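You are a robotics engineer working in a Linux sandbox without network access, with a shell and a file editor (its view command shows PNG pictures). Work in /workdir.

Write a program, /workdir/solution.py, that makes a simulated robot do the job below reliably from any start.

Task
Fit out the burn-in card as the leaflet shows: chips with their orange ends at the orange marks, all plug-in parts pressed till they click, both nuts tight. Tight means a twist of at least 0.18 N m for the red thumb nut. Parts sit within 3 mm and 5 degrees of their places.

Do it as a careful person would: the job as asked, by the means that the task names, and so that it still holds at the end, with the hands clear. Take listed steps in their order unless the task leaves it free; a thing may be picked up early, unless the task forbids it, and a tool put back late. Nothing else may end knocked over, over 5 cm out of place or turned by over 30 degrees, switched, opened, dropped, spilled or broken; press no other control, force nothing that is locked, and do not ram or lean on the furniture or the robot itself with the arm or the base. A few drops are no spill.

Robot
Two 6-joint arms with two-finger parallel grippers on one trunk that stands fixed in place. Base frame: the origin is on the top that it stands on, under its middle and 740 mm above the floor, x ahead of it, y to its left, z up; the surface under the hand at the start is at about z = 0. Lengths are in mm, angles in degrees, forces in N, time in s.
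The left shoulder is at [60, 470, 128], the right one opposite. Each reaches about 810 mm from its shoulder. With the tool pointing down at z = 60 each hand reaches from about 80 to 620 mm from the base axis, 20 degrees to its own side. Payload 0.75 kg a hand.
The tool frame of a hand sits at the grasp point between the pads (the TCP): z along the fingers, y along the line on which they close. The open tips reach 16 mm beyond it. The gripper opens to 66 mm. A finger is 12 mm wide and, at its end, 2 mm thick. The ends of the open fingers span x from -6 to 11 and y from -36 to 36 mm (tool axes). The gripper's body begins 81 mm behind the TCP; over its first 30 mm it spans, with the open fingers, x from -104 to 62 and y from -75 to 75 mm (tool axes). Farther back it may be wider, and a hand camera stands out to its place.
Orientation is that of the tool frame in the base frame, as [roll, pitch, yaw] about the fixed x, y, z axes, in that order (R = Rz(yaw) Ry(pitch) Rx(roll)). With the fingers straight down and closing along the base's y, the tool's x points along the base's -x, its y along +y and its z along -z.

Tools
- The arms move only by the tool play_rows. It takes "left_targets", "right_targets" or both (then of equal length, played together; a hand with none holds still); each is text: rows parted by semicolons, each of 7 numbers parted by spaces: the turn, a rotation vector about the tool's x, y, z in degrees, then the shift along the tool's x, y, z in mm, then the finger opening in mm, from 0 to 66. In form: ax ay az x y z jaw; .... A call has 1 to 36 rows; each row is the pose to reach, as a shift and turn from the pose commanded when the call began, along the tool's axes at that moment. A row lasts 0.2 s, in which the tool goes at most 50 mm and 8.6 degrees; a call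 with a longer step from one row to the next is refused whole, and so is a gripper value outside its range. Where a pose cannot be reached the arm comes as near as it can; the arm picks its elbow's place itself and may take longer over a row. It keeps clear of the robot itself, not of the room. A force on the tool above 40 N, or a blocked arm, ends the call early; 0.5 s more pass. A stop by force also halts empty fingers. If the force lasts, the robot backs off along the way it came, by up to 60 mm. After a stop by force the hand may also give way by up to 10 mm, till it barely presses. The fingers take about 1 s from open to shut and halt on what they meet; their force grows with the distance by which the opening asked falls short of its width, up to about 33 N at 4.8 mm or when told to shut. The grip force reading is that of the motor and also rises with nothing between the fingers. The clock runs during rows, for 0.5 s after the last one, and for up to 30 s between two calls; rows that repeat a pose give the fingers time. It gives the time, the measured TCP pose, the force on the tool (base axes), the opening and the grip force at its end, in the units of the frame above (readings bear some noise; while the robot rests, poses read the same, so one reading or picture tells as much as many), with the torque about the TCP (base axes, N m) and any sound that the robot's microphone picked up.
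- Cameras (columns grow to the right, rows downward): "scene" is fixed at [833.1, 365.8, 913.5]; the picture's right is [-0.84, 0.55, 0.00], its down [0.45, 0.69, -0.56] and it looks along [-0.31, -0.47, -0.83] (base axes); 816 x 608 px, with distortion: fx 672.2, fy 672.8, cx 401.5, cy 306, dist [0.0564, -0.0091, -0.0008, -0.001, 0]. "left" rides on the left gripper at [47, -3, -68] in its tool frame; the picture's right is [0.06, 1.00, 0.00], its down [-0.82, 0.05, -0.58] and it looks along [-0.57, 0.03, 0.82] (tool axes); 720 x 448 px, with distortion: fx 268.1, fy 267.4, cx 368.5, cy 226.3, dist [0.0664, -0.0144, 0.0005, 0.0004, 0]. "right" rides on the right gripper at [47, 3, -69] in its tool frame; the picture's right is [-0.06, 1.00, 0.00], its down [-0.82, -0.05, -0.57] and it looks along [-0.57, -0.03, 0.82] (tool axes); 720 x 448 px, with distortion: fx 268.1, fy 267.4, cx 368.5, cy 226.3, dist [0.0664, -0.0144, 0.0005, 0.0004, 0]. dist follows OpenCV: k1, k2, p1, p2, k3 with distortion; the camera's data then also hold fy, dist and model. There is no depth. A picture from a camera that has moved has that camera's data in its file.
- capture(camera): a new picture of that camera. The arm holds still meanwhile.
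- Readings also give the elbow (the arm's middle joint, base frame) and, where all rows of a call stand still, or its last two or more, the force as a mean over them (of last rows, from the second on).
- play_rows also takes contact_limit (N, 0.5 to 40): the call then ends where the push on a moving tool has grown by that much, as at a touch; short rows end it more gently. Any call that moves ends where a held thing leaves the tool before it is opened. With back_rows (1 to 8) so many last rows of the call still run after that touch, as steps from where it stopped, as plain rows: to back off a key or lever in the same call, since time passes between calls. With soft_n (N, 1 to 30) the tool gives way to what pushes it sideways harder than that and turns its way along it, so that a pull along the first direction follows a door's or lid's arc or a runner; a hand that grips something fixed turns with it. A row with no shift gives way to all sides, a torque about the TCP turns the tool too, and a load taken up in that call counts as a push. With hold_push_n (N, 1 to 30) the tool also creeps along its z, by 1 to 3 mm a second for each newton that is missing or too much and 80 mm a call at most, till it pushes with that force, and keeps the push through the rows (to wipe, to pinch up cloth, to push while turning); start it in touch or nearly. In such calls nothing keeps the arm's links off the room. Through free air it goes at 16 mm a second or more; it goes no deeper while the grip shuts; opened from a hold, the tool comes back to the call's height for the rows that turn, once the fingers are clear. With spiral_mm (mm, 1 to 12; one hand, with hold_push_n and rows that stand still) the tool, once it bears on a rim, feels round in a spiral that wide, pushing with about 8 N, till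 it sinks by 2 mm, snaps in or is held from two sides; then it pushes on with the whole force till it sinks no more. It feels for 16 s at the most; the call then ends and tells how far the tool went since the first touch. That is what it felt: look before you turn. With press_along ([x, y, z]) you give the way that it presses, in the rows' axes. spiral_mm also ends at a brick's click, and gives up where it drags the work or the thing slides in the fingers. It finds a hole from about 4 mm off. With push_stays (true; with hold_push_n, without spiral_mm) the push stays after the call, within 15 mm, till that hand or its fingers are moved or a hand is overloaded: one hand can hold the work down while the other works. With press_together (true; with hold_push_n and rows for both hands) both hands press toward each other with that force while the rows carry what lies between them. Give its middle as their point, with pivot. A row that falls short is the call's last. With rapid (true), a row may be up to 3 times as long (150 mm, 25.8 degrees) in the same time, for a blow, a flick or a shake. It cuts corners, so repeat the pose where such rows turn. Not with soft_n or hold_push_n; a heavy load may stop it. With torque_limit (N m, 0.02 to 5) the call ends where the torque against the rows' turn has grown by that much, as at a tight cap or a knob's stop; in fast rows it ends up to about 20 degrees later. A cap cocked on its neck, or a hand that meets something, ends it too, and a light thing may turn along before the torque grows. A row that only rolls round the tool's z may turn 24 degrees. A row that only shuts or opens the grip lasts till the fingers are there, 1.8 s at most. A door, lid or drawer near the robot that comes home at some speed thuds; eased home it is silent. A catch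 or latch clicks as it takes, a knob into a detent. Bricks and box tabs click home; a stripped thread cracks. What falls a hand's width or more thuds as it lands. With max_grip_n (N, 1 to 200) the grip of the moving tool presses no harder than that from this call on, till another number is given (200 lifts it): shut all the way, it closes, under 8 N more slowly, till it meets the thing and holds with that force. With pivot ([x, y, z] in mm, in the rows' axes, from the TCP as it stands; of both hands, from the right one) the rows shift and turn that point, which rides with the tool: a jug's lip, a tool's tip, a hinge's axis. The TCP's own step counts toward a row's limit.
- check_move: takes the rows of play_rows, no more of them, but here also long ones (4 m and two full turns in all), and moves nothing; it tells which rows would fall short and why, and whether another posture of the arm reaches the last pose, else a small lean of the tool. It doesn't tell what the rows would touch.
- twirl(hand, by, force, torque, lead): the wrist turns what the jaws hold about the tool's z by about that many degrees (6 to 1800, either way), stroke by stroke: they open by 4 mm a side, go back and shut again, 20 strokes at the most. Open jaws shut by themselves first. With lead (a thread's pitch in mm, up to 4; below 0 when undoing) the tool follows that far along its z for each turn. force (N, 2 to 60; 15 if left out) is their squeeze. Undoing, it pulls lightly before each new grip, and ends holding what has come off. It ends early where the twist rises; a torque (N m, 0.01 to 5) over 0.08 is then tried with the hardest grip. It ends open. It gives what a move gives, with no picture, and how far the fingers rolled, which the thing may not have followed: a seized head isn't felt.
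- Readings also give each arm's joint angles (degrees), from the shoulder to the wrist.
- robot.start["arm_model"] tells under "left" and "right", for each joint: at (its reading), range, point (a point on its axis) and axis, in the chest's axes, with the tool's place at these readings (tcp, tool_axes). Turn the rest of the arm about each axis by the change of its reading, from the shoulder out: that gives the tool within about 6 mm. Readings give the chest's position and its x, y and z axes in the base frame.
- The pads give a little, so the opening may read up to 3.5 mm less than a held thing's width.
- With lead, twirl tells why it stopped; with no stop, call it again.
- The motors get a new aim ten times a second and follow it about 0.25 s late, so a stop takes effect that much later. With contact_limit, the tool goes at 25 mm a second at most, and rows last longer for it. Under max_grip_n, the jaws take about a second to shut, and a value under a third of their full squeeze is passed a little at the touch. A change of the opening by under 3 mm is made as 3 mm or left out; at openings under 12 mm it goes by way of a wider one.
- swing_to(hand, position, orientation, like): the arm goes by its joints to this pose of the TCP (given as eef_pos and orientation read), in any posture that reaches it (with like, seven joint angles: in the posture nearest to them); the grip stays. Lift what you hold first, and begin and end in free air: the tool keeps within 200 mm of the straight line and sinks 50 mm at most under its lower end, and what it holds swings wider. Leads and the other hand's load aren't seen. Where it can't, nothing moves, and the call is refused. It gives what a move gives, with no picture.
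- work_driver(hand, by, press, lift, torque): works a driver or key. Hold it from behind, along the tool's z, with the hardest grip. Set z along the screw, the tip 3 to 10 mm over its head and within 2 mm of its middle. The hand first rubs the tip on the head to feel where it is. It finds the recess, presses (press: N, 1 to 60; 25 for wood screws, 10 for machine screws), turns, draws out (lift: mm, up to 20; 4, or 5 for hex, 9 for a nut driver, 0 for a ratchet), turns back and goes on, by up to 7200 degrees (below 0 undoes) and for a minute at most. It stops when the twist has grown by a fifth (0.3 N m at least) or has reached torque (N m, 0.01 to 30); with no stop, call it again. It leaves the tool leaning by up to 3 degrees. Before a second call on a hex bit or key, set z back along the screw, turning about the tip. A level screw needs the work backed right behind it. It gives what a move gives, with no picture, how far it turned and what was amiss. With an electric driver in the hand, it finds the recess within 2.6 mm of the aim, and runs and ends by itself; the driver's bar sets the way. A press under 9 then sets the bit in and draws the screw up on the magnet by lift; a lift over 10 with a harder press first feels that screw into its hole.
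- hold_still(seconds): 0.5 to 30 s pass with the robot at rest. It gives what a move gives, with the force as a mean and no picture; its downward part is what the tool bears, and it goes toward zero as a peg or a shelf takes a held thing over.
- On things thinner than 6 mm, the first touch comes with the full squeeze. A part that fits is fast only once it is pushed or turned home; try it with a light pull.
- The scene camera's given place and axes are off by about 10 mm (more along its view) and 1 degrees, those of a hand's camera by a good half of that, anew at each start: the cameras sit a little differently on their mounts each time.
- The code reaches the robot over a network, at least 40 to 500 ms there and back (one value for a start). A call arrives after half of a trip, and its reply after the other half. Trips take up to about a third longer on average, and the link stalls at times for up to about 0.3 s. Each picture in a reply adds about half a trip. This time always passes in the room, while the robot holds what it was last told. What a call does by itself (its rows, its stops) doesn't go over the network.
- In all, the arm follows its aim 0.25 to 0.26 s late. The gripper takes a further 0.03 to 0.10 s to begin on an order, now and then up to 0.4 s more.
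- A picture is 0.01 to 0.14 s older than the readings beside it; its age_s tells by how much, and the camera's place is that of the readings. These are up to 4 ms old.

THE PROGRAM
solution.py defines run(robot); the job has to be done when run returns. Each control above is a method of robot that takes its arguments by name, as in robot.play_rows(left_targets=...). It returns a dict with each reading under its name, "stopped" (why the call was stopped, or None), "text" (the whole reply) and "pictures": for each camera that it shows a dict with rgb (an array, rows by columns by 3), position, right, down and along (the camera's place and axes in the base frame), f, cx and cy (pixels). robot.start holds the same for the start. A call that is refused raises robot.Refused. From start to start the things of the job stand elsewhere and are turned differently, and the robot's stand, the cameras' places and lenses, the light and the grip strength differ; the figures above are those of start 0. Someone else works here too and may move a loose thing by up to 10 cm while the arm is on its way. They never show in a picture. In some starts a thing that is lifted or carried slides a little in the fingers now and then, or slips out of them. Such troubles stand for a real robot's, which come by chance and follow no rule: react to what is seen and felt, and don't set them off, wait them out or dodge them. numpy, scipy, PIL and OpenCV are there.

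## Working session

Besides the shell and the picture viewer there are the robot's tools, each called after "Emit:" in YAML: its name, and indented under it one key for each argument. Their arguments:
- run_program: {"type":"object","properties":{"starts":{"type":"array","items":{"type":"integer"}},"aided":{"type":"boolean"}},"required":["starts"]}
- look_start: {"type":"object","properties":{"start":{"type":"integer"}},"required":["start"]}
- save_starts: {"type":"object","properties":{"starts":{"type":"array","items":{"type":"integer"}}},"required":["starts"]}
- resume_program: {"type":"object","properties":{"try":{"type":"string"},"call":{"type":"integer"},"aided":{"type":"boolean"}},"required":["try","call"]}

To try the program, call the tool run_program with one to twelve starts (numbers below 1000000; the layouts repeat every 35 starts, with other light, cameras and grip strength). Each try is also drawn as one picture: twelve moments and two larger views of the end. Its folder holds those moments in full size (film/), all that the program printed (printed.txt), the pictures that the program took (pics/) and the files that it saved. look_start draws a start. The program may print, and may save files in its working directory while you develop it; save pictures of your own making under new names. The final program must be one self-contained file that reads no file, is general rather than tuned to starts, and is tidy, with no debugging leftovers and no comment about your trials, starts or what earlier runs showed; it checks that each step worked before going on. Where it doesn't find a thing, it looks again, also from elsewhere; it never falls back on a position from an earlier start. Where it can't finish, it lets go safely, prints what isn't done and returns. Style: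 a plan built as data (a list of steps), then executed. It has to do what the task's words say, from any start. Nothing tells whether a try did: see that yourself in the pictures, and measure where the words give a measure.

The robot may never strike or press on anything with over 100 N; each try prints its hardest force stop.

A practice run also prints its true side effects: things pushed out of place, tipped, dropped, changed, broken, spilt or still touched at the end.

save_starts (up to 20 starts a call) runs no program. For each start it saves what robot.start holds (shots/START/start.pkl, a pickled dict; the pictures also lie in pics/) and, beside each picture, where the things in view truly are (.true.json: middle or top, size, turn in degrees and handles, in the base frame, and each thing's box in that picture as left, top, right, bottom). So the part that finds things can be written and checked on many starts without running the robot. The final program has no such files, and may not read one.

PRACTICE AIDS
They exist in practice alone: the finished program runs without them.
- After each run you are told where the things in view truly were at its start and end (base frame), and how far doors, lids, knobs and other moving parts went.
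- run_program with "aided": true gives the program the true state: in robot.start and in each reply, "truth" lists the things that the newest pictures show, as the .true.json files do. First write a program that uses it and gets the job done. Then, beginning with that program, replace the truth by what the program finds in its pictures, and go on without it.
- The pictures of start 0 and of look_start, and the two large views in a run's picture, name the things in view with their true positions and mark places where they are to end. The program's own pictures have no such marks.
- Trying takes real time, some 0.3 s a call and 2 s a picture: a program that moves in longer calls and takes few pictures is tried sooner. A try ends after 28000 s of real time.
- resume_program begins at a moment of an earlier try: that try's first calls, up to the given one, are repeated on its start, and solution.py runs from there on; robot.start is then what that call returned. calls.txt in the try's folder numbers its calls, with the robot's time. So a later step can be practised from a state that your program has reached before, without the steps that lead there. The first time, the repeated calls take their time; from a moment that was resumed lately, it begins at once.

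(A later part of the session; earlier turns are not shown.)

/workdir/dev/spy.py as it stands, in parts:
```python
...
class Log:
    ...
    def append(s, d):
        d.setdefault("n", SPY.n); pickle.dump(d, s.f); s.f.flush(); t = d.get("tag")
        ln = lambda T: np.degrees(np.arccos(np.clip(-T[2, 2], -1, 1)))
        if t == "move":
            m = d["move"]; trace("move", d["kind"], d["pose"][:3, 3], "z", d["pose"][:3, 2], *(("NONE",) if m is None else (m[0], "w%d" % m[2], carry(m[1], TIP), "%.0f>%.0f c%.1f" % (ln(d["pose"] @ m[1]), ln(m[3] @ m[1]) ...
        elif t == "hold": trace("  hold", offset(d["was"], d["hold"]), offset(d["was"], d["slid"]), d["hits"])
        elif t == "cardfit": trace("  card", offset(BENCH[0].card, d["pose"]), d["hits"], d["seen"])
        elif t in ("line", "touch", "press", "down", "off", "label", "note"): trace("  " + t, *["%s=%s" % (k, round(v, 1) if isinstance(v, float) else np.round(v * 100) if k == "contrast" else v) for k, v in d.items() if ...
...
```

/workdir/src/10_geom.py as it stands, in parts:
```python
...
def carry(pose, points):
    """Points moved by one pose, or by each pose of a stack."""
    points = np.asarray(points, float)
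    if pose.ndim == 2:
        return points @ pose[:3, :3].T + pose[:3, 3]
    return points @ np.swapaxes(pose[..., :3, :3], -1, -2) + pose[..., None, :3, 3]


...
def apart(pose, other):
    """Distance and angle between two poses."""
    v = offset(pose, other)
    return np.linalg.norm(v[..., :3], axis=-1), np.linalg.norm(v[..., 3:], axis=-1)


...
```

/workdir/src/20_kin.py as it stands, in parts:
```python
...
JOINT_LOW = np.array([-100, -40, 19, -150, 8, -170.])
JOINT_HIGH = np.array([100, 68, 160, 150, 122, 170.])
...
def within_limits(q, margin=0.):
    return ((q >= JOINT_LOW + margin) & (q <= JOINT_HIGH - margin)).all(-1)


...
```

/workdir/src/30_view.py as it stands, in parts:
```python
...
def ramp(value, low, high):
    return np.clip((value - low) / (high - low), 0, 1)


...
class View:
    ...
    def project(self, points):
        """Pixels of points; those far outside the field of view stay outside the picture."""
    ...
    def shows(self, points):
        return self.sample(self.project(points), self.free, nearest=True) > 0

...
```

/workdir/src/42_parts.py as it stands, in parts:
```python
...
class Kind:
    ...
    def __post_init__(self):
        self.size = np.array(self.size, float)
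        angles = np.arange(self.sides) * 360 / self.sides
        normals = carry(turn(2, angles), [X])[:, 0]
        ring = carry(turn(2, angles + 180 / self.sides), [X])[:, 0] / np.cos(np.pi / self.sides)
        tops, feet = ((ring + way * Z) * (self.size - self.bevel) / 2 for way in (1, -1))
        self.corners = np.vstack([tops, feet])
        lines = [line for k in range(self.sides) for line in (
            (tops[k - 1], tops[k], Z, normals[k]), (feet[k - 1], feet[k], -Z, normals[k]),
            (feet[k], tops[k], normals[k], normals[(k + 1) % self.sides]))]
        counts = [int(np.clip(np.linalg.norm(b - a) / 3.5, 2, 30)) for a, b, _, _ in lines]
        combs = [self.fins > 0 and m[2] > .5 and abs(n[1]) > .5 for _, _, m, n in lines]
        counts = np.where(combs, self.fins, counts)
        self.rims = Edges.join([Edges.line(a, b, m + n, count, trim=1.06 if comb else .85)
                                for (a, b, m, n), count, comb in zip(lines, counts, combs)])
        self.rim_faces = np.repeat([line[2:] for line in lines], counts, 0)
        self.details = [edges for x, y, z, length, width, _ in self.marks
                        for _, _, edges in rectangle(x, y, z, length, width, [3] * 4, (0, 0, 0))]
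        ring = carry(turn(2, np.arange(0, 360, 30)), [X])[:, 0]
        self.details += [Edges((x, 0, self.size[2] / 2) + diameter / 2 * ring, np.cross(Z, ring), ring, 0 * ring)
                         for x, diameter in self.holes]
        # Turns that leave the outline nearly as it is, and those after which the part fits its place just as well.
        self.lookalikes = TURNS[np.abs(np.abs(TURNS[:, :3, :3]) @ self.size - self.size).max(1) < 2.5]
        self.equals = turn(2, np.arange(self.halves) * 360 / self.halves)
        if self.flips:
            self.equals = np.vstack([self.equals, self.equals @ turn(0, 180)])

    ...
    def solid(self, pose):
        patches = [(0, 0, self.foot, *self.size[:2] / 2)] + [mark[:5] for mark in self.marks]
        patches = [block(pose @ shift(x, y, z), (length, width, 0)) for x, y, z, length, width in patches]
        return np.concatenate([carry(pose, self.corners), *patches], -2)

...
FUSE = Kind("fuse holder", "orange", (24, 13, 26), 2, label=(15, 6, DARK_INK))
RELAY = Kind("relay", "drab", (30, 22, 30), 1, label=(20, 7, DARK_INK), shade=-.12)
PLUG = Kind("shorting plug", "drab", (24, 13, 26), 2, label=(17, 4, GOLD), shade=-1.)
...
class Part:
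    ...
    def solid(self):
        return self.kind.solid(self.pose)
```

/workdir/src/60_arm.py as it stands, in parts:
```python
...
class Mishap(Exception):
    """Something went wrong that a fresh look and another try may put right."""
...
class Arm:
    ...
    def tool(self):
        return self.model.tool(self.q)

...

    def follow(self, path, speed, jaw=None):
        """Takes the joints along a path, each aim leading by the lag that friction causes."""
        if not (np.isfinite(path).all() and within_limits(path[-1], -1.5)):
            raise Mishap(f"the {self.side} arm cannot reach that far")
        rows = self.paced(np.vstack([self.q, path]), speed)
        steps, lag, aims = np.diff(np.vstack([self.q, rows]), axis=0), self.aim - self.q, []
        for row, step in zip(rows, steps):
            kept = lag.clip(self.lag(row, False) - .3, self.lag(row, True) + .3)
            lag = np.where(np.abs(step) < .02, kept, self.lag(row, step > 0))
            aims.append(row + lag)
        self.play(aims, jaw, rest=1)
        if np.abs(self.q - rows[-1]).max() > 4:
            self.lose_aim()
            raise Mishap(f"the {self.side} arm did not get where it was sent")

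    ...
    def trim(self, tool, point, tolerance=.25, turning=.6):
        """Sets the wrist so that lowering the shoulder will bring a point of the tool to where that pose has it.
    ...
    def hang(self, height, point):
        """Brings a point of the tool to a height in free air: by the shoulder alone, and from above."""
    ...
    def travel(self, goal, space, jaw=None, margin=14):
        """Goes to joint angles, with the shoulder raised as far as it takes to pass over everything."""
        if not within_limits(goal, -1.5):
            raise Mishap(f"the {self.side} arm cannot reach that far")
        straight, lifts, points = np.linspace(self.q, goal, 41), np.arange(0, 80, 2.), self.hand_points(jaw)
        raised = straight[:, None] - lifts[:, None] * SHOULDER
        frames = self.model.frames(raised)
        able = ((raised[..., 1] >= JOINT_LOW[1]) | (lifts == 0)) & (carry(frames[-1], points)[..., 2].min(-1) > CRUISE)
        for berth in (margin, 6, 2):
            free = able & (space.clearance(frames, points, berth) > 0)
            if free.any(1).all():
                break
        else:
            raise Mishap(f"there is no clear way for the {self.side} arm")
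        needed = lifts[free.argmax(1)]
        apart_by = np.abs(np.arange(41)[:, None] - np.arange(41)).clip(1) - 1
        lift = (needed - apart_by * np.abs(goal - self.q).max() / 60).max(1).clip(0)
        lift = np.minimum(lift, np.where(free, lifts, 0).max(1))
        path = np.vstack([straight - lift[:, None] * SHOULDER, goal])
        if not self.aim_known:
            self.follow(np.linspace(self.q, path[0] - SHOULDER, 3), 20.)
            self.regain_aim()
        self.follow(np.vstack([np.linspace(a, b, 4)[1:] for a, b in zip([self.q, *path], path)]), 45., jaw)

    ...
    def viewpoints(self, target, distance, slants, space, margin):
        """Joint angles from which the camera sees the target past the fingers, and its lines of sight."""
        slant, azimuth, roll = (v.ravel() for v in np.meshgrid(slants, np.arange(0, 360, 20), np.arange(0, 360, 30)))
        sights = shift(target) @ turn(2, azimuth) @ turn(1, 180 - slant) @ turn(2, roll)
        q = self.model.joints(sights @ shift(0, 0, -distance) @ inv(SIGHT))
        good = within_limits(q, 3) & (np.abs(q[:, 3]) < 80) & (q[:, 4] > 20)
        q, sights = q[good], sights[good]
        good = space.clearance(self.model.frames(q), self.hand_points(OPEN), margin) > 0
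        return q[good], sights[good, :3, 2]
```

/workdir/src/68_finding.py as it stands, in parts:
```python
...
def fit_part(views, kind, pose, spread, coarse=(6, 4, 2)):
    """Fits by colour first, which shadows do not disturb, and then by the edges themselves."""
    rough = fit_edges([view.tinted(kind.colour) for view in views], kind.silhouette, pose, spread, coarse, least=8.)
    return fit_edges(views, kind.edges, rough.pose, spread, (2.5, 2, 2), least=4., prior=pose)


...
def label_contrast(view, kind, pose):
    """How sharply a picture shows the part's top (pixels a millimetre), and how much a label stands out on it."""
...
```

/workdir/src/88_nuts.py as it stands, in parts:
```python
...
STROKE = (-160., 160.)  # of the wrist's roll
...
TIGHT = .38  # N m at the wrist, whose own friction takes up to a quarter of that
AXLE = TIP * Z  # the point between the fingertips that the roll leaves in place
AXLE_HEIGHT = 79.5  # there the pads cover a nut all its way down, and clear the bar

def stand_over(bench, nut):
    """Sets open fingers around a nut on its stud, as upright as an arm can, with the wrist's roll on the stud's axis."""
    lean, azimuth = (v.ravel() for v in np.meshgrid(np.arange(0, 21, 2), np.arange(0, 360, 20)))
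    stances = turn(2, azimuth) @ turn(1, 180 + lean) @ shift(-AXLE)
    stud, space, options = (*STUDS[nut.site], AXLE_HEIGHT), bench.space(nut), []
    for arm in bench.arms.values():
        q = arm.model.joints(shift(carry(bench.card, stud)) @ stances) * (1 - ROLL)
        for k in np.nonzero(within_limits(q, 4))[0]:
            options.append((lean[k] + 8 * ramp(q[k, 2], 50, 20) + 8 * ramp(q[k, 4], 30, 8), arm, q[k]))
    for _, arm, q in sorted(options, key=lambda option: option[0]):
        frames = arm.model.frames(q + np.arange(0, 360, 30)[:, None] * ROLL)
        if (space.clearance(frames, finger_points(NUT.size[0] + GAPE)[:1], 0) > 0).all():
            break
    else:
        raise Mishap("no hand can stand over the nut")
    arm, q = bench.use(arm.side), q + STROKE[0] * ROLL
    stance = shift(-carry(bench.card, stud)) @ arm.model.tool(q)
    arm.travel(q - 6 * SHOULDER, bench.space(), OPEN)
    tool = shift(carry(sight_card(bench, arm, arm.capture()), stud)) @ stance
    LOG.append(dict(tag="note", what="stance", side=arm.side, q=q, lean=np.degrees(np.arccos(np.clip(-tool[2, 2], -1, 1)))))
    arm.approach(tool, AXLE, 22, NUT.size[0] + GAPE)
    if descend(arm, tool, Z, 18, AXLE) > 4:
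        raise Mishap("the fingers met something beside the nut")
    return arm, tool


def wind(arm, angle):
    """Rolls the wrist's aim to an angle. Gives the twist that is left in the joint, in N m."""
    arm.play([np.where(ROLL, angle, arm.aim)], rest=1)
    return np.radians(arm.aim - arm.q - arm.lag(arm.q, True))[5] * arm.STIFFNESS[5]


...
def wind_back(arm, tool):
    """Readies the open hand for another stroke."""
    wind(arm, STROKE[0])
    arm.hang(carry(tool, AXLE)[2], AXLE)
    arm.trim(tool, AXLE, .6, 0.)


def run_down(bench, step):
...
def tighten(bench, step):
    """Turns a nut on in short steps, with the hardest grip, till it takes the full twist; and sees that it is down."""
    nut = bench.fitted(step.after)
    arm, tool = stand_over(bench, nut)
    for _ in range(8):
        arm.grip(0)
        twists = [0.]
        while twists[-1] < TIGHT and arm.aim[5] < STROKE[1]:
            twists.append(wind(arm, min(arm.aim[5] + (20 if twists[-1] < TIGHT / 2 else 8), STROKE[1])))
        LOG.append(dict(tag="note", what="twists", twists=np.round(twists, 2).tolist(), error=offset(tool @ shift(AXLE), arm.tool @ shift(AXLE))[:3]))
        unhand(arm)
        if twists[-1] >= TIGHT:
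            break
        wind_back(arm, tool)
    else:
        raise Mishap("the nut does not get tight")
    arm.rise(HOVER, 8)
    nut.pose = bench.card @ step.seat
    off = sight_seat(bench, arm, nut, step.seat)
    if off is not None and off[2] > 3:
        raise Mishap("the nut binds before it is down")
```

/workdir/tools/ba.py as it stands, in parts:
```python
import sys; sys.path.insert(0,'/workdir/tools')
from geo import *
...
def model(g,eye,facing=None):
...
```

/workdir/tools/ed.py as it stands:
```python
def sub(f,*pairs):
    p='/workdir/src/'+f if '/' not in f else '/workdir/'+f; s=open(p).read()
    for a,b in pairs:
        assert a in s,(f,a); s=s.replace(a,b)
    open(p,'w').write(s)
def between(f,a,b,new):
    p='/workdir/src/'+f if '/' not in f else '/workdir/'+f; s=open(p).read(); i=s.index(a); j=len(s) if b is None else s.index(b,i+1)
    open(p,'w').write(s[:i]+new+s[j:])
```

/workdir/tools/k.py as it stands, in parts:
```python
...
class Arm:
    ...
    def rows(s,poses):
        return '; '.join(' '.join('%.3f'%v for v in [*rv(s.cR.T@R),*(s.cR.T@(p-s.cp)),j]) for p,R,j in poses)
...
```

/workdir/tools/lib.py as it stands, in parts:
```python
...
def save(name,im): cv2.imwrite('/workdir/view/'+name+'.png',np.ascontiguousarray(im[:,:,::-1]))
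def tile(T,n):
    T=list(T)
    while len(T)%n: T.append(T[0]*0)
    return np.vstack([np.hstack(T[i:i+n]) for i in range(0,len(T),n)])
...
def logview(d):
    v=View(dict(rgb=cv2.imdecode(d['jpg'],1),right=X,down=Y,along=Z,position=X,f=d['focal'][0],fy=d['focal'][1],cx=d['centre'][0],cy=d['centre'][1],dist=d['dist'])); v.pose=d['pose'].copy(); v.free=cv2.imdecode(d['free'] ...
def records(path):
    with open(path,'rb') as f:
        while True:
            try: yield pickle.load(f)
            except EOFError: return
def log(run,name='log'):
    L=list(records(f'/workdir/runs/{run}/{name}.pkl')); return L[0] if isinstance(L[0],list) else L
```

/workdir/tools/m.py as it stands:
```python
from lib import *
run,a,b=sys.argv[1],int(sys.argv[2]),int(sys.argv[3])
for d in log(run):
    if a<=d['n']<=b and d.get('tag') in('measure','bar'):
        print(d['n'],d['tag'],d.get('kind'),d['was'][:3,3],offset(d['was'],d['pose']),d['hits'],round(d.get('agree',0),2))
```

```bash
cd /workdir/tools; cat > /tmp/e.py <<'EOF'
import sys; sys.path.insert(0,'/workdir/tools')
from ed import *
sub('42_parts.py',('"drab", (30, 22, 30), 1','"drab", (30, 22, 34), 1'),('.max(1) < 2.5]','.max(1) < 4.5]'))
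sub('60_arm.py',
('''        if not (np.isfinite(path).all() and within_limits(path[-1], -1.5)):
            raise''','''        if not (np.isfinite(path).all() and self.reaches(path[-1])):
            raise'''),
('''        if np.abs(self.q - rows[-1]).max() > 4:
''','''        if (np.array(apart(self.tool, self.model.tool(rows[-1]))) > (22, 6)).any():
'''),
('''        if not within_limits(goal, -1.5):
''','''        if not self.reaches(goal):
'''),
('''    def follow(self''','''    def reaches(self, q):
        return ((q > np.minimum(JOINT_LOW, self.q) - 1.5) & (q < np.maximum(JOINT_HIGH, self.q) + 1.5)).all()

    def follow(self'''),
('''within_limits(q, 3) & (np.abs(q[:, 3]) < 80)''','''within_limits(q, 3) & (q[:, 2] > 30) & (np.abs(q[:, 3]) < 80)'''))
sub('88_nuts.py',('AXLE_HEIGHT = 79.5','AXLE_HEIGHT = 81.5'),('8 * ramp(q[k, 2], 50, 20)','25 * ramp(q[k, 2], 55, 20) ** 2'),
('''        raise Mishap("the fingers met something beside the nut")
''','''        raise Mishap("the fingers met something beside the nut")
    arm.hang(carry(tool, AXLE)[2], AXLE)
'''),
('''    arm.hang(carry(tool, AXLE)[2], AXLE)
    arm.trim(tool, AXLE, .6, 0.)
''','''    arm.hang(carry(tool, AXLE)[2], AXLE)
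    arm.trim(tool, AXLE, .6, 0.)
    arm.hang(carry(tool, AXLE)[2], AXLE)
'''),
('''            twists.append(wind(arm, min(arm.aim[5] + (20 if twists[-1] < TIGHT / 2 else 8), STROKE[1])))
''','''            onward = np.clip(45 * (TIGHT + .1 - twists[-1]), 4, 20) if len(twists) > 1 else 8
            twists.append(wind(arm, min(arm.aim[5] + onward, STROKE[1])))
'''))
EOF
python /tmp/e.py; ls ../runs | tail -30; grep -n "label" ../runs/021*/trace.txt | grep -i plug | head -20; grep -n "label" ../runs/021*/trace.txt | grep -i relay | head
```

```text
006_start8
007_start17
008_start0
009_start19
009_start4
009_start6
009_start9
010_start0
010_start19
011_start0
012_start0
012_start19
012_start4
013_start0
013_start1
013_start2
013_start6
014_start0
015_start0
016_start0
017_start0
018_start0
019_start0
020_start0
021_start0
021_start1
021_start2
021_start3
021_start5
021_start7
../runs/021_start0/trace.txt:402:1428 2527s   label kind=shorting plug sharpness=[0.  0.7 0.  0.9] contrast=[0. 1. 0. 0.]
../runs/021_start0/trace.txt:403:1430 2533s   label kind=shorting plug sharpness=[0.  0.7 1.2 0.9] contrast=[0. 1. 2. 0.]
../runs/021_start0/trace.txt:404:1432 2536s   label kind=shorting plug sharpness=[0.  0.8 1.2 0.9] contrast=[0. 1. 2. 0.]
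../runs/021_start0/trace.txt:405:1434 2540s   label kind=shorting plug sharpness=[0.  0.8 1.2 0.9] contrast=[0. 1. 2. 0.]
../runs/021_start0/trace.txt:406:1436 2543s   label kind=shorting plug sharpness=[0.  0.8 1.2 0.9] contrast=[0. 1. 2. 0.]
../runs/021_start0/trace.txt:407:1438 2548s   label kind=shorting plug sharpness=[0.  1.6 1.2 0.9] contrast=[0. 1. 2. 0.]
../runs/021_start0/trace.txt:411:1441 2554s   label kind=shorting plug sharpness=[0.  0.8 0.8 0. ] contrast=[0. 1. 1. 0.]
../runs/021_start0/trace.txt:412:1443 2559s   label kind=shorting plug sharpness=[0.  0.8 0.8 1.2] contrast=[0. 1. 1. 1.]
../runs/021_start0/trace.txt:413:1445 2562s   label kind=shorting plug sharpness=[0.  0.8 0.8 1.2] contrast=[0. 1. 1. 1.]
../runs/021_start0/trace.txt:414:1447 2566s   label kind=shorting plug sharpness=[0.  0.8 0.8 1.2] contrast=[0. 1. 1. 1.]
../runs/021_start0/trace.txt:415:1449 2572s   label kind=shorting plug sharpness=[0.  1.2 0.8 1.2] contrast=[0. 1. 1. 1.]
../runs/021_start0/trace.txt:416:1451 2576s   label kind=shorting plug sharpness=[0.  1.2 0.8 1.2] contrast=[0. 1. 1. 1.]
../runs/021_start0/trace.txt:420:1454 2582s   label kind=shorting plug sharpness=[0.  0.6 0.  1.1] contrast=[0. 1. 0. 1.]
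../runs/021_start0/trace.txt:367:1313 2322s   label kind=relay sharpness=[1.5 0.  0.  1.2] contrast=[0. 0. 0. 7.]
../runs/021_start0/trace.txt:373:1324 2344s   label kind=relay sharpness=[0.  0.  0.  1.2] contrast=[ 0.  0.  0. 13.]
../runs/021_start5/trace.txt:439:1512 2882s   label kind=relay sharpness=[1.3 0.  0.9 0. ] contrast=[1. 0. 9. 0.]
../runs/021_start7/trace.txt:372:1464 2760s   label kind=relay sharpness=[0.8 0.  0.  0.9] contrast=[1. 0. 0. 1.]
../runs/021_start7/trace.txt:376:1471 2776s   label kind=relay sharpness=[0.  0.9 0.7 0. ] contrast=[0. 1. 1. 0.]
../runs/021_start7/trace.txt:377:1473 2781s   label kind=relay sharpness=[0.9 0.9 0.7 0.8] contrast=[1. 1. 1. 1.]
../runs/021_start7/trace.txt:378:1475 2785s   label kind=relay sharpness=[0.9 0.9 0.7 0.8] contrast=[1. 1. 1. 1.]
../runs/021_start7/trace.txt:379:1477 2788s   label kind=relay sharpness=[0.9 0.9 0.7 0.9] contrast=[1. 1. 1. 2.]
../runs/021_start7/trace.txt:380:1479 2793s   label kind=relay sharpness=[0.9 0.9 1.3 0.9] contrast=[ 1.  1. 18.  2.]
```

```bash
cd /workdir/tools; python pv.py 021_start0 1428,1430,1438,1441,1443,1449 3 60 3.2; grep -n "move" ../runs/021_start0/trace.txt | tail -5
```

```text
1428 shorting plug [618.73 165.26  17.27] [-0.01 -0.04  0.02  0.04 -0.07  0.27] [(32, 48), (32, 48)] 0.87
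1430 shorting plug [613.17 215.89  14.28] [ 0.49  0.6  -0.55  0.93  0.92 -0.15] [(39, 39), (39, 39)] 0.98
1430 shorting plug [618.68 164.14  15.85] [-1.19 -2.09 -1.07  0.73 -0.72  1.77] [(34, 39), (33, 39)] 0.83
1438 shorting plug [613.17 215.89  14.28] [ 1.46  0.7  -1.52  1.17  1.78  0.6 ] [(43, 48), (43, 48)] 0.97
1438 shorting plug [618.   162.27  14.22] [ 0.57  0.09 -0.78 -0.41 -0.41  0.02] [(37, 38), (37, 38)] 0.9
1441 shorting plug [618.81 162.75  13.31] [-0.02 -0.    0.03  0.02 -0.01  0.03] [(46, 48), (46, 48)] 0.88
1443 shorting plug [617.98 162.27  14.59] [ 0.13 -0.13  0.02  0.02  0.22 -0.06] [(38, 39), (37, 39)] 0.78
1449 shorting plug [618.09 162.25  14.4 ] [ 0.41 -0.76 -0.82  0.15  0.04  0.14] [(42, 48), (42, 48)] 0.83
343:1236 2176s move fuse holder [449.5 223.7  14.3] z [ 0.3  1.  -0. ] left w24 [0. 0. 0.] 45>45 c2.4 [322. -32.  13.]
347:1262 2225s move fuse holder [321.7 -34.2  13. ] z [-0.  0.  1.] right w13 [0. 0. 0.] 0>0 c0.1 final
368:1313 2322s move relay [614.1  38.2  22.8] z [-0.2  1.  -0. ] left w22 [0. 0. 2.] 60>30 c2.9 [325. -36.  15.]
374:1324 2344s move relay [613.7  32.1  18.8] z [-0.2  1.  -0. ] left w30 [0. 3. 0.] 60>30 c4.1 [325. -36.  15.]
378:1349 2391s move relay [332.6 -29.3  21. ] z [ 0. -0.  1.] right w30 [-0. -3. -3.] 15>15 c0.8 final
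```

View /workdir/view/a.png

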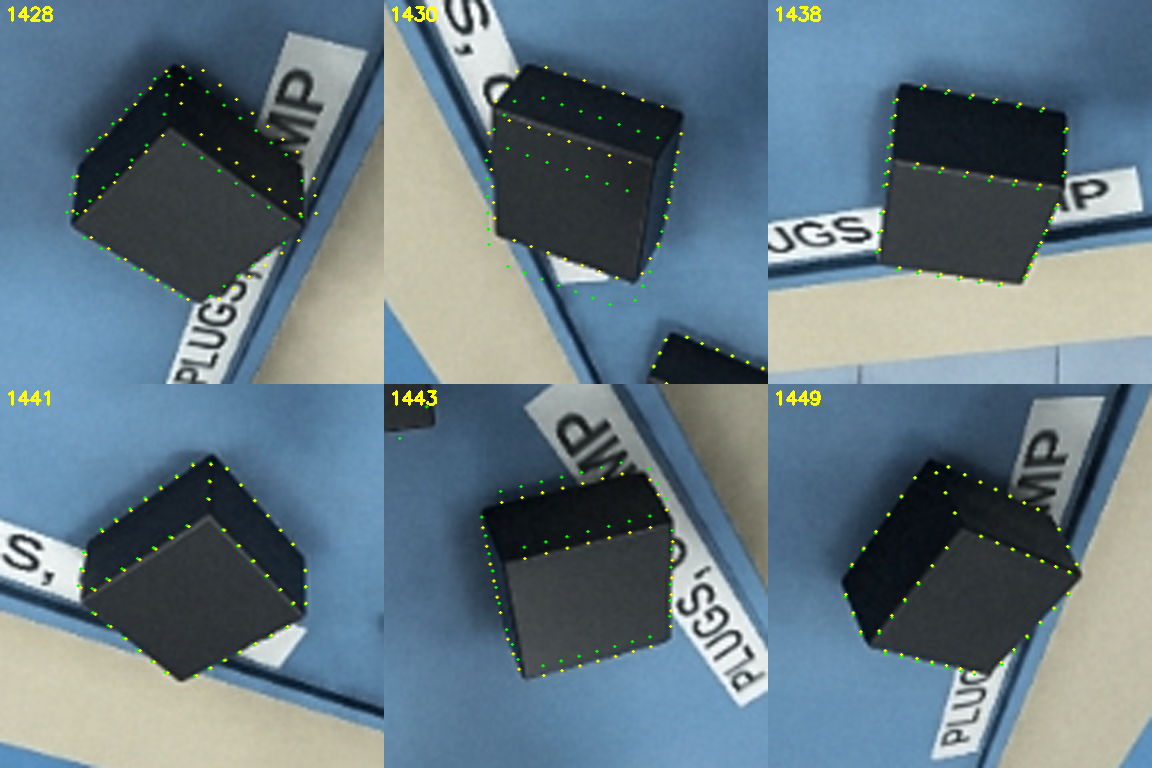

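```bash
cd /workdir/tools; cat > gold.py <<'EOF'
from lib import *
out=[]
for run in sorted(glob.glob('/workdir/runs/021*')):
    run=run.split('/')[-1]
    for d in records(f'/workdir/runs/{run}/log.pkl'):
        if d.get('tag')!='view': continue
        P=[p for n,p,s in d['parts'] if n=='shorting plug' and np.linalg.norm(p[:3,3]-d['pose'][:3,3])<230]
        if not P: continue
        v=logview(d)
        for p in P:
            if not v.shows(PLUG.solid(p)).all(): continue
            f=fit_part([v],PLUG,p,[4,4,2,3,3,6],(8,5,3,2))
            if f.share<.7: continue
            tops = np.array(list({tuple(np.round(way[:3, 2])): way for way in PLUG.lookalikes}.values()))
            for t in tops:
                s,c=label_contrast(v,PLUG,f.pose@t)
                if s>.5:
                    u=np.clip(v.project(f.pose[:3,3]).astype(int)-32,0,(720-64,448-64))
                    out.append((c,s,run,d['n'],cv2.resize(v.rgb[u[1]:u[1]+64,u[0]:u[0]+64],None,fx=2.5,fy=2.5)))
out.sort(key=lambda o:-o[0])
print(len(out)); print([(round(o[0]*100,1),round(o[1],1)) for o in out[:60]])
T=[]
for o in out[:42:3]:
    im=o[4].copy(); cv2.putText(im,'%.0f %.1f'%(o[0]*100,o[1]),(3,14),0,.5,(255,255,0),1); T.append(im)
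save('a',tile(T,7))
EOF
python gold.py
```

```text
59
[(np.float32(52.8), np.float64(1.3)), (np.float32(50.1), np.float64(1.3)), (np.float32(45.1), np.float64(1.1)), (np.float32(45.0), np.float64(1.0)), (np.float32(43.1), np.float64(0.7)), (np.float32(42.3), np.float64(0.9)), (np.float32(38.6), np.float64(0.8)), (np.float32(38.0), np.float64(1.2)), (np.float32(36.0), np.float64(1.1)), (np.float32(35.9), np.float64(1.1)), (np.float32(24.5), np.float64(0.8)), (np.float32(3.4), np.float64(1.0)), (np.float32(3.4), np.float64(1.0)), (np.float32(3.0), np.float64(0.6)), (np.float32(2.5), np.float64(0.9)), (np.float32(2.4), np.float64(1.0)), (np.float32(2.4), np.float64(1.0)), (np.float32(2.2), np.float64(1.2)), (np.float32(2.1), np.float64(1.0)), (np.float32(2.1), np.float64(1.2)), (np.float32(2.0), np.float64(0.8)), (np.float32(2.0), np.float64(0.9)), (np.float32(2.0), np.float64(0.9)), (np.float32(1.9), np.float64(1.3)), (np.float32(1.8), np.float64(1.0)), (np.float32(1.7), np.float64(0.6)), (np.float32(1.6), np.float64(1.0)), (np.float32(1.6), np.float64(0.8)), (np.float32(1.6), np.float64(1.0)), (np.float32(1.5), np.float64(0.6)), (np.float32(1.5), np.float64(1.0)), (np.float32(1.5), np.float64(0.8)), (np.float32(1.5), np.float64(0.6)), (np.float32(1.5), np.float64(1.3)), (np.float32(1.3), np.float64(0.8)), (np.float32(1.3), np.float64(1.3)), (np.float32(1.3), np.float64(1.3)), (np.float32(1.2), np.float64(0.7)), (np.float32(1.2), np.float64(1.6)), (np.float32(1.1), np.float64(0.6)), (np.float32(1.0), np.float64(0.8)), (np.float32(1.0), np.float64(0.8)), (np.float32(0.9), np.float64(0.6)), (np.float32(0.8), np.float64(0.9)), (np.float32(0.8), np.float64(0.5)), (np.float32(0.7), np.float64(0.9)), (np.float32(0.7), np.float64(1.0)), (np.float32(0.7), np.float64(0.6)), (np.float32(0.6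), np.float64(0.7)), (np.float32(0.6), np.float64(0.9)), (np.float32(0.6), np.float64(0.8)), (np.float32(0.5), np.float64(0.8)), (np.float32(0.5), np.float64(1.1)), (np.float32(0.5), np.float64(0.7)), (np.float32(0.5), np.float64(0.8)), (np.float32(0.3), np.float64(0.8)), (np.float32(0.2), np.float64(0.8)), (np.float32(0.2), np.float64(0.6)), (np.float32(0.1), np.float64(0.6))]
```

View /workdir/view/a.png

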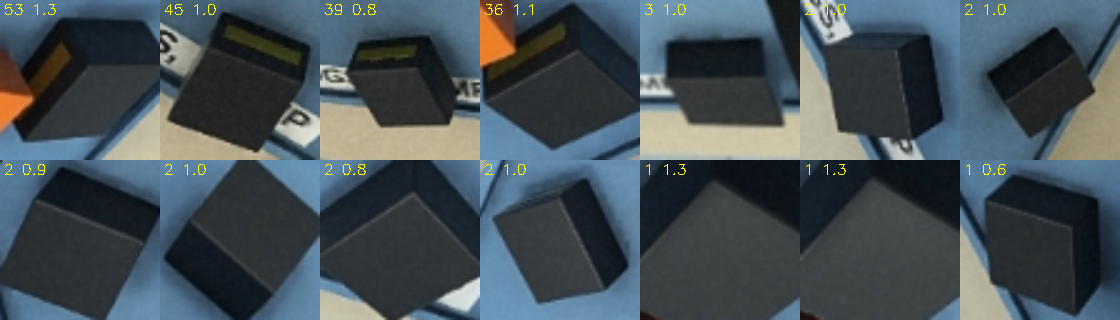

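```bash
cd /workdir/tools; awk '$1>=1325 && $1<=1400' ../runs/021_start5/trace.txt | cut -c1-170 | grep -v "card \|hold" | head -40; python pv.py 021_start5 1362,1366,1380,1390 2
```

```text
1329 2498s   note what=pick error=[-0.4 -0.5 -0.4  0.1 -0.2  0.2] depth=17.0
1348 2530s   line hop=(0, 0) error=[ 0.1  0.  -0.   0.1 -0.1  0.2]
1351 2536s   touch below=2.0 error=[ 0.1  0.  -2.  -0.1 -0.1  0.3]
1352 2538s TEXT play_rows ['heard: snap']
1353 2538s   touch below=6.2 corner=6.1 error=[-0.   0.2 -6.2 -0.1 -0.1  0.2] clicked=True
1353 2538s   note what=pressed left=1.1 clicked=True
1367 2581s MISHAP a part is not where it was
1367 2581s == recover
1376 2603s MISHAP a part is not where it was
1376 2603s == recover
1385 2623s MISHAP a part is not where it was
1385 2623s == recover
1396 2650s MISHAP a part is not where it was
1396 2650s == recover
1362 fuse holder [538.74   4.77   6.16] [ 0.69  0.12  0.66  0.42  0.05 -1.25] [(26, 48), (26, 48)] 0.45
1365 shorting plug [539.89 275.53  12.97] [-1.52  1.88  0.32  1.89  1.62 -0.8 ] [(44, 46), (44, 46)] 0.97
1365 fuse holder [550.53 245.85   8.79] [ 0.07  0.04 -0.07  0.02 -0.02 -0.06] [(29, 48), (29, 48)] 0.96
1390 fuse holder [540.93   1.     1.72] [ 0.08 -0.2  -0.37  0.04  0.03 -0.19] [(25, 29), (25, 29)] 1.0
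```

View /workdir/view/a.png

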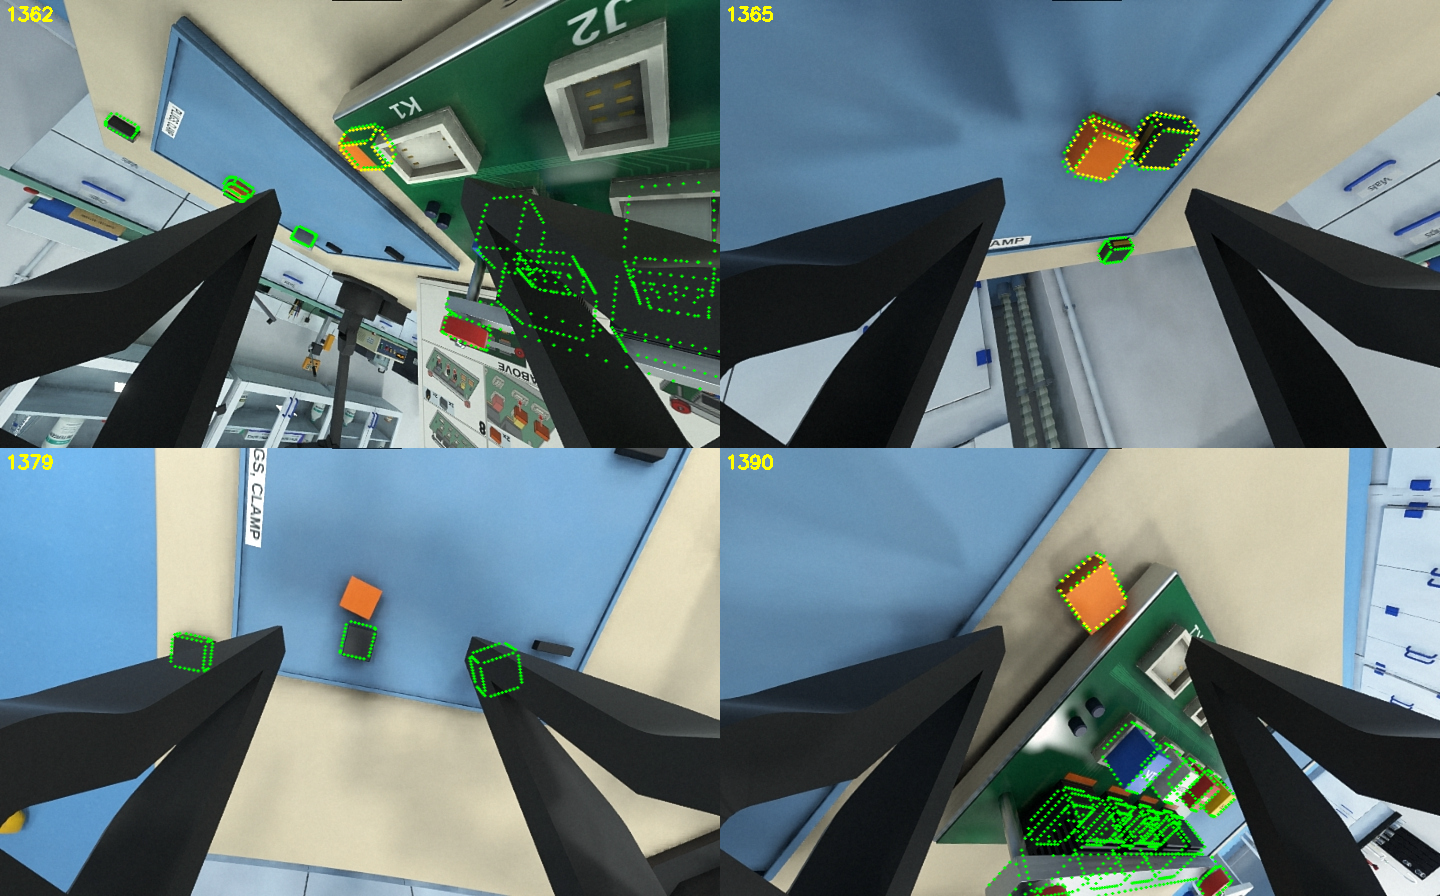

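```bash
cd /workdir/tools; python m.py 021_start5 1355 1400 | cut -c1-200; python pv.py 021_start5 1367,1376,1385,1396 4 70 2.5
```

```text
1359 measure fuse holder [539.33   3.86   4.89] [-0.03  0.02  0.04 -0.02  0.02  0.14] [(37, 37), (37, 37)] 0.96
1362 measure fuse holder [538.74   4.77   6.16] [ 0.69  0.12  0.66  0.42  0.05 -1.25] [(26, 48), (26, 48)] 0.45
1365 measure shorting plug [539.89 275.53  12.97] [-1.52  1.88  0.32  1.89  1.62 -0.8 ] [(44, 46), (44, 46)] 0.97
1365 measure fuse holder [550.53 245.85   8.79] [ 0.07  0.04 -0.07  0.02 -0.02 -0.06] [(29, 48), (29, 48)] 0.96
1367 measure shorting plug [539.89 275.53  12.97] [-1.61  0.67  0.51  1.85  1.23  0.33] [(48, 48), (48, 48)] 0.86
1367 measure shorting plug [671.32 318.72   5.73] [-0.4  -0.03 -0.47 -0.69  0.77  2.18] [(30, 38), (29, 38)] 0.65
1367 measure fuse holder [550.26 245.7    8.98] [ 1.73  0.27  0.87  0.03 -0.06 -0.66] [(6, 30), (5, 28)] 0.43
1372 measure fuse holder [539.41   3.18   5.52] [ 0.    0.01  0.01  0.   -0.    0.01] [(29, 29), (29, 29)] 1.0
1374 measure shorting plug [539.89 275.53  12.97] [-2.32  0.42  0.07  0.79  1.76  0.58] [(32, 35), (32, 35)] 0.75
1374 measure fuse holder [540.16 238.29   9.71] [-0.2  -0.12 -0.17 -0.06 -0.01  0.42] [(31, 47), (31, 47)] 0.87
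1376 measure shorting plug [539.89 275.53  12.97] [-1.03  1.75  0.55  1.66  1.3  -1.41] [(43, 46), (43, 46)] 0.92
1376 measure fuse holder [539.7  237.56   8.84] [ 1.52 -1.85 -0.7   0.11  0.06 -1.61] [(10, 48), (5, 48)] 0.26
1381 measure fuse holder [540.54   4.37   4.65] [ 0.   -0.01 -0.03  0.01  0.01  0.02] [(39, 39), (39, 39)] 0.94
1383 measure shorting plug [539.89 275.53  12.97] [-1.59  1.62  0.45  2.05  1.6  -0.33] [(43, 46), (43, 46)] 0.99
1383 measure fuse holder [550.26 245.36   8.82] [ 0.08  0.06 -0.09 -0.   -0.02 -0.03] [(29, 48), (29, 48)] 0.97
1385 measure shorting plug [539.89 275.53  12.97] [-1.63  0.49  0.74  1.85  1.19  0.56] [(48, 48), (48, 48)] 0.87
1385 measure shorting plug [671.32 318.72   5.73] [-1.49  0.46 -0.1  -0.59  0.99  2.76] [(31, 37), (31, 37)] 0.68
1385 measure fuse holder [550.1  245.25   9.  ] [ 1.12 -0.93  1.4  -0.01 -0.14  0.78] [(7, 33), (5, 28)] 0.48
1390 measure fuse holder [540.93   1.     1.72] [ 0.08 -0.2  -0.37  0.04  0.03 -0.19] [(25, 29), (25, 29)] 1.0
1392 measure fuse holder [539.5    3.56   6.55] [ 0.24  0.22 -0.41  0.01  0.    0.06] [(35, 39), (35, 39)] 0.84
1394 measure shorting plug [539.89 275.53  12.97] [-1.51  1.54  0.64  2.11  1.52 -0.5 ] [(43, 46), (43, 46)] 0.99
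1394 measure fuse holder [550.3  245.31   9.1 ] [ 0.1   0.07 -0.11  0.03 -0.    0.08] [(28, 48), (28, 48)] 0.97
1396 measure shorting plug [539.89 275.53  12.97] [-1.31  0.1   1.13  1.78  1.18  0.1 ] [(47, 48), (47, 48)] 0.87
1396 measure shorting plug [671.32 318.72   5.73] [-0.54 -0.62  0.27 -0.69  0.94  2.48] [(31, 37), (31, 37)] 0.69
1396 measure fuse holder [549.5  244.73  10.  ] [ 0.96 -0.42  1.55 -0.22 -0.16  0.17] [(8, 35), (8, 31)] 0.42
1367 shorting plug [539.89 275.53  12.97] [-1.61  0.67  0.51  1.85  1.23  0.33] [(48, 48), (48, 48)] 0.86
1367 shorting plug [671.32 318.72   5.73] [-0.4  -0.03 -0.47 -0.69  0.77  2.18] [(30, 38), (29, 38)] 0.65
1367 fuse holder [550.26 245.7    8.98] [ 1.73  0.27  0.87  0.03 -0.06 -0.66] [(6, 30), (5, 28)] 0.43
1376 shorting plug [539.89 275.53  12.97] [-1.03  1.75  0.55  1.66  1.3  -1.41] [(43, 46), (43, 46)] 0.92
1376 fuse holder [539.7  237.56   8.84] [ 1.52 -1.85 -0.7   0.11  0.06 -1.61] [(10, 48), (5, 48)] 0.26
1385 shorting plug [539.89 275.53  12.97] [-1.63  0.49  0.74  1.85  1.19  0.56] [(48, 48), (48, 48)] 0.87
1385 shorting plug [671.32 318.72   5.73] [-1.49  0.46 -0.1  -0.59  0.99  2.76] [(31, 37), (31, 37)] 0.68
1385 fuse holder [550.1  245.25   9.  ] [ 1.12 -0.93  1.4  -0.01 -0.14  0.78] [(7, 33), (5, 28)] 0.48
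1396 shorting plug [539.89 275.53  12.97] [-1.31  0.1   1.13  1.78  1.18  0.1 ] [(47, 48), (47, 48)] 0.87
1396 shorting plug [671.32 318.72   5.73] [-0.54 -0.62  0.27 -0.69  0.94  2.48] [(31, 37), (31, 37)] 0.69
1396 fuse holder [549.5  244.73  10.  ] [ 0.96 -0.42  1.55 -0.22 -0.16  0.17] [(8, 35), (8, 31)] 0.42
```

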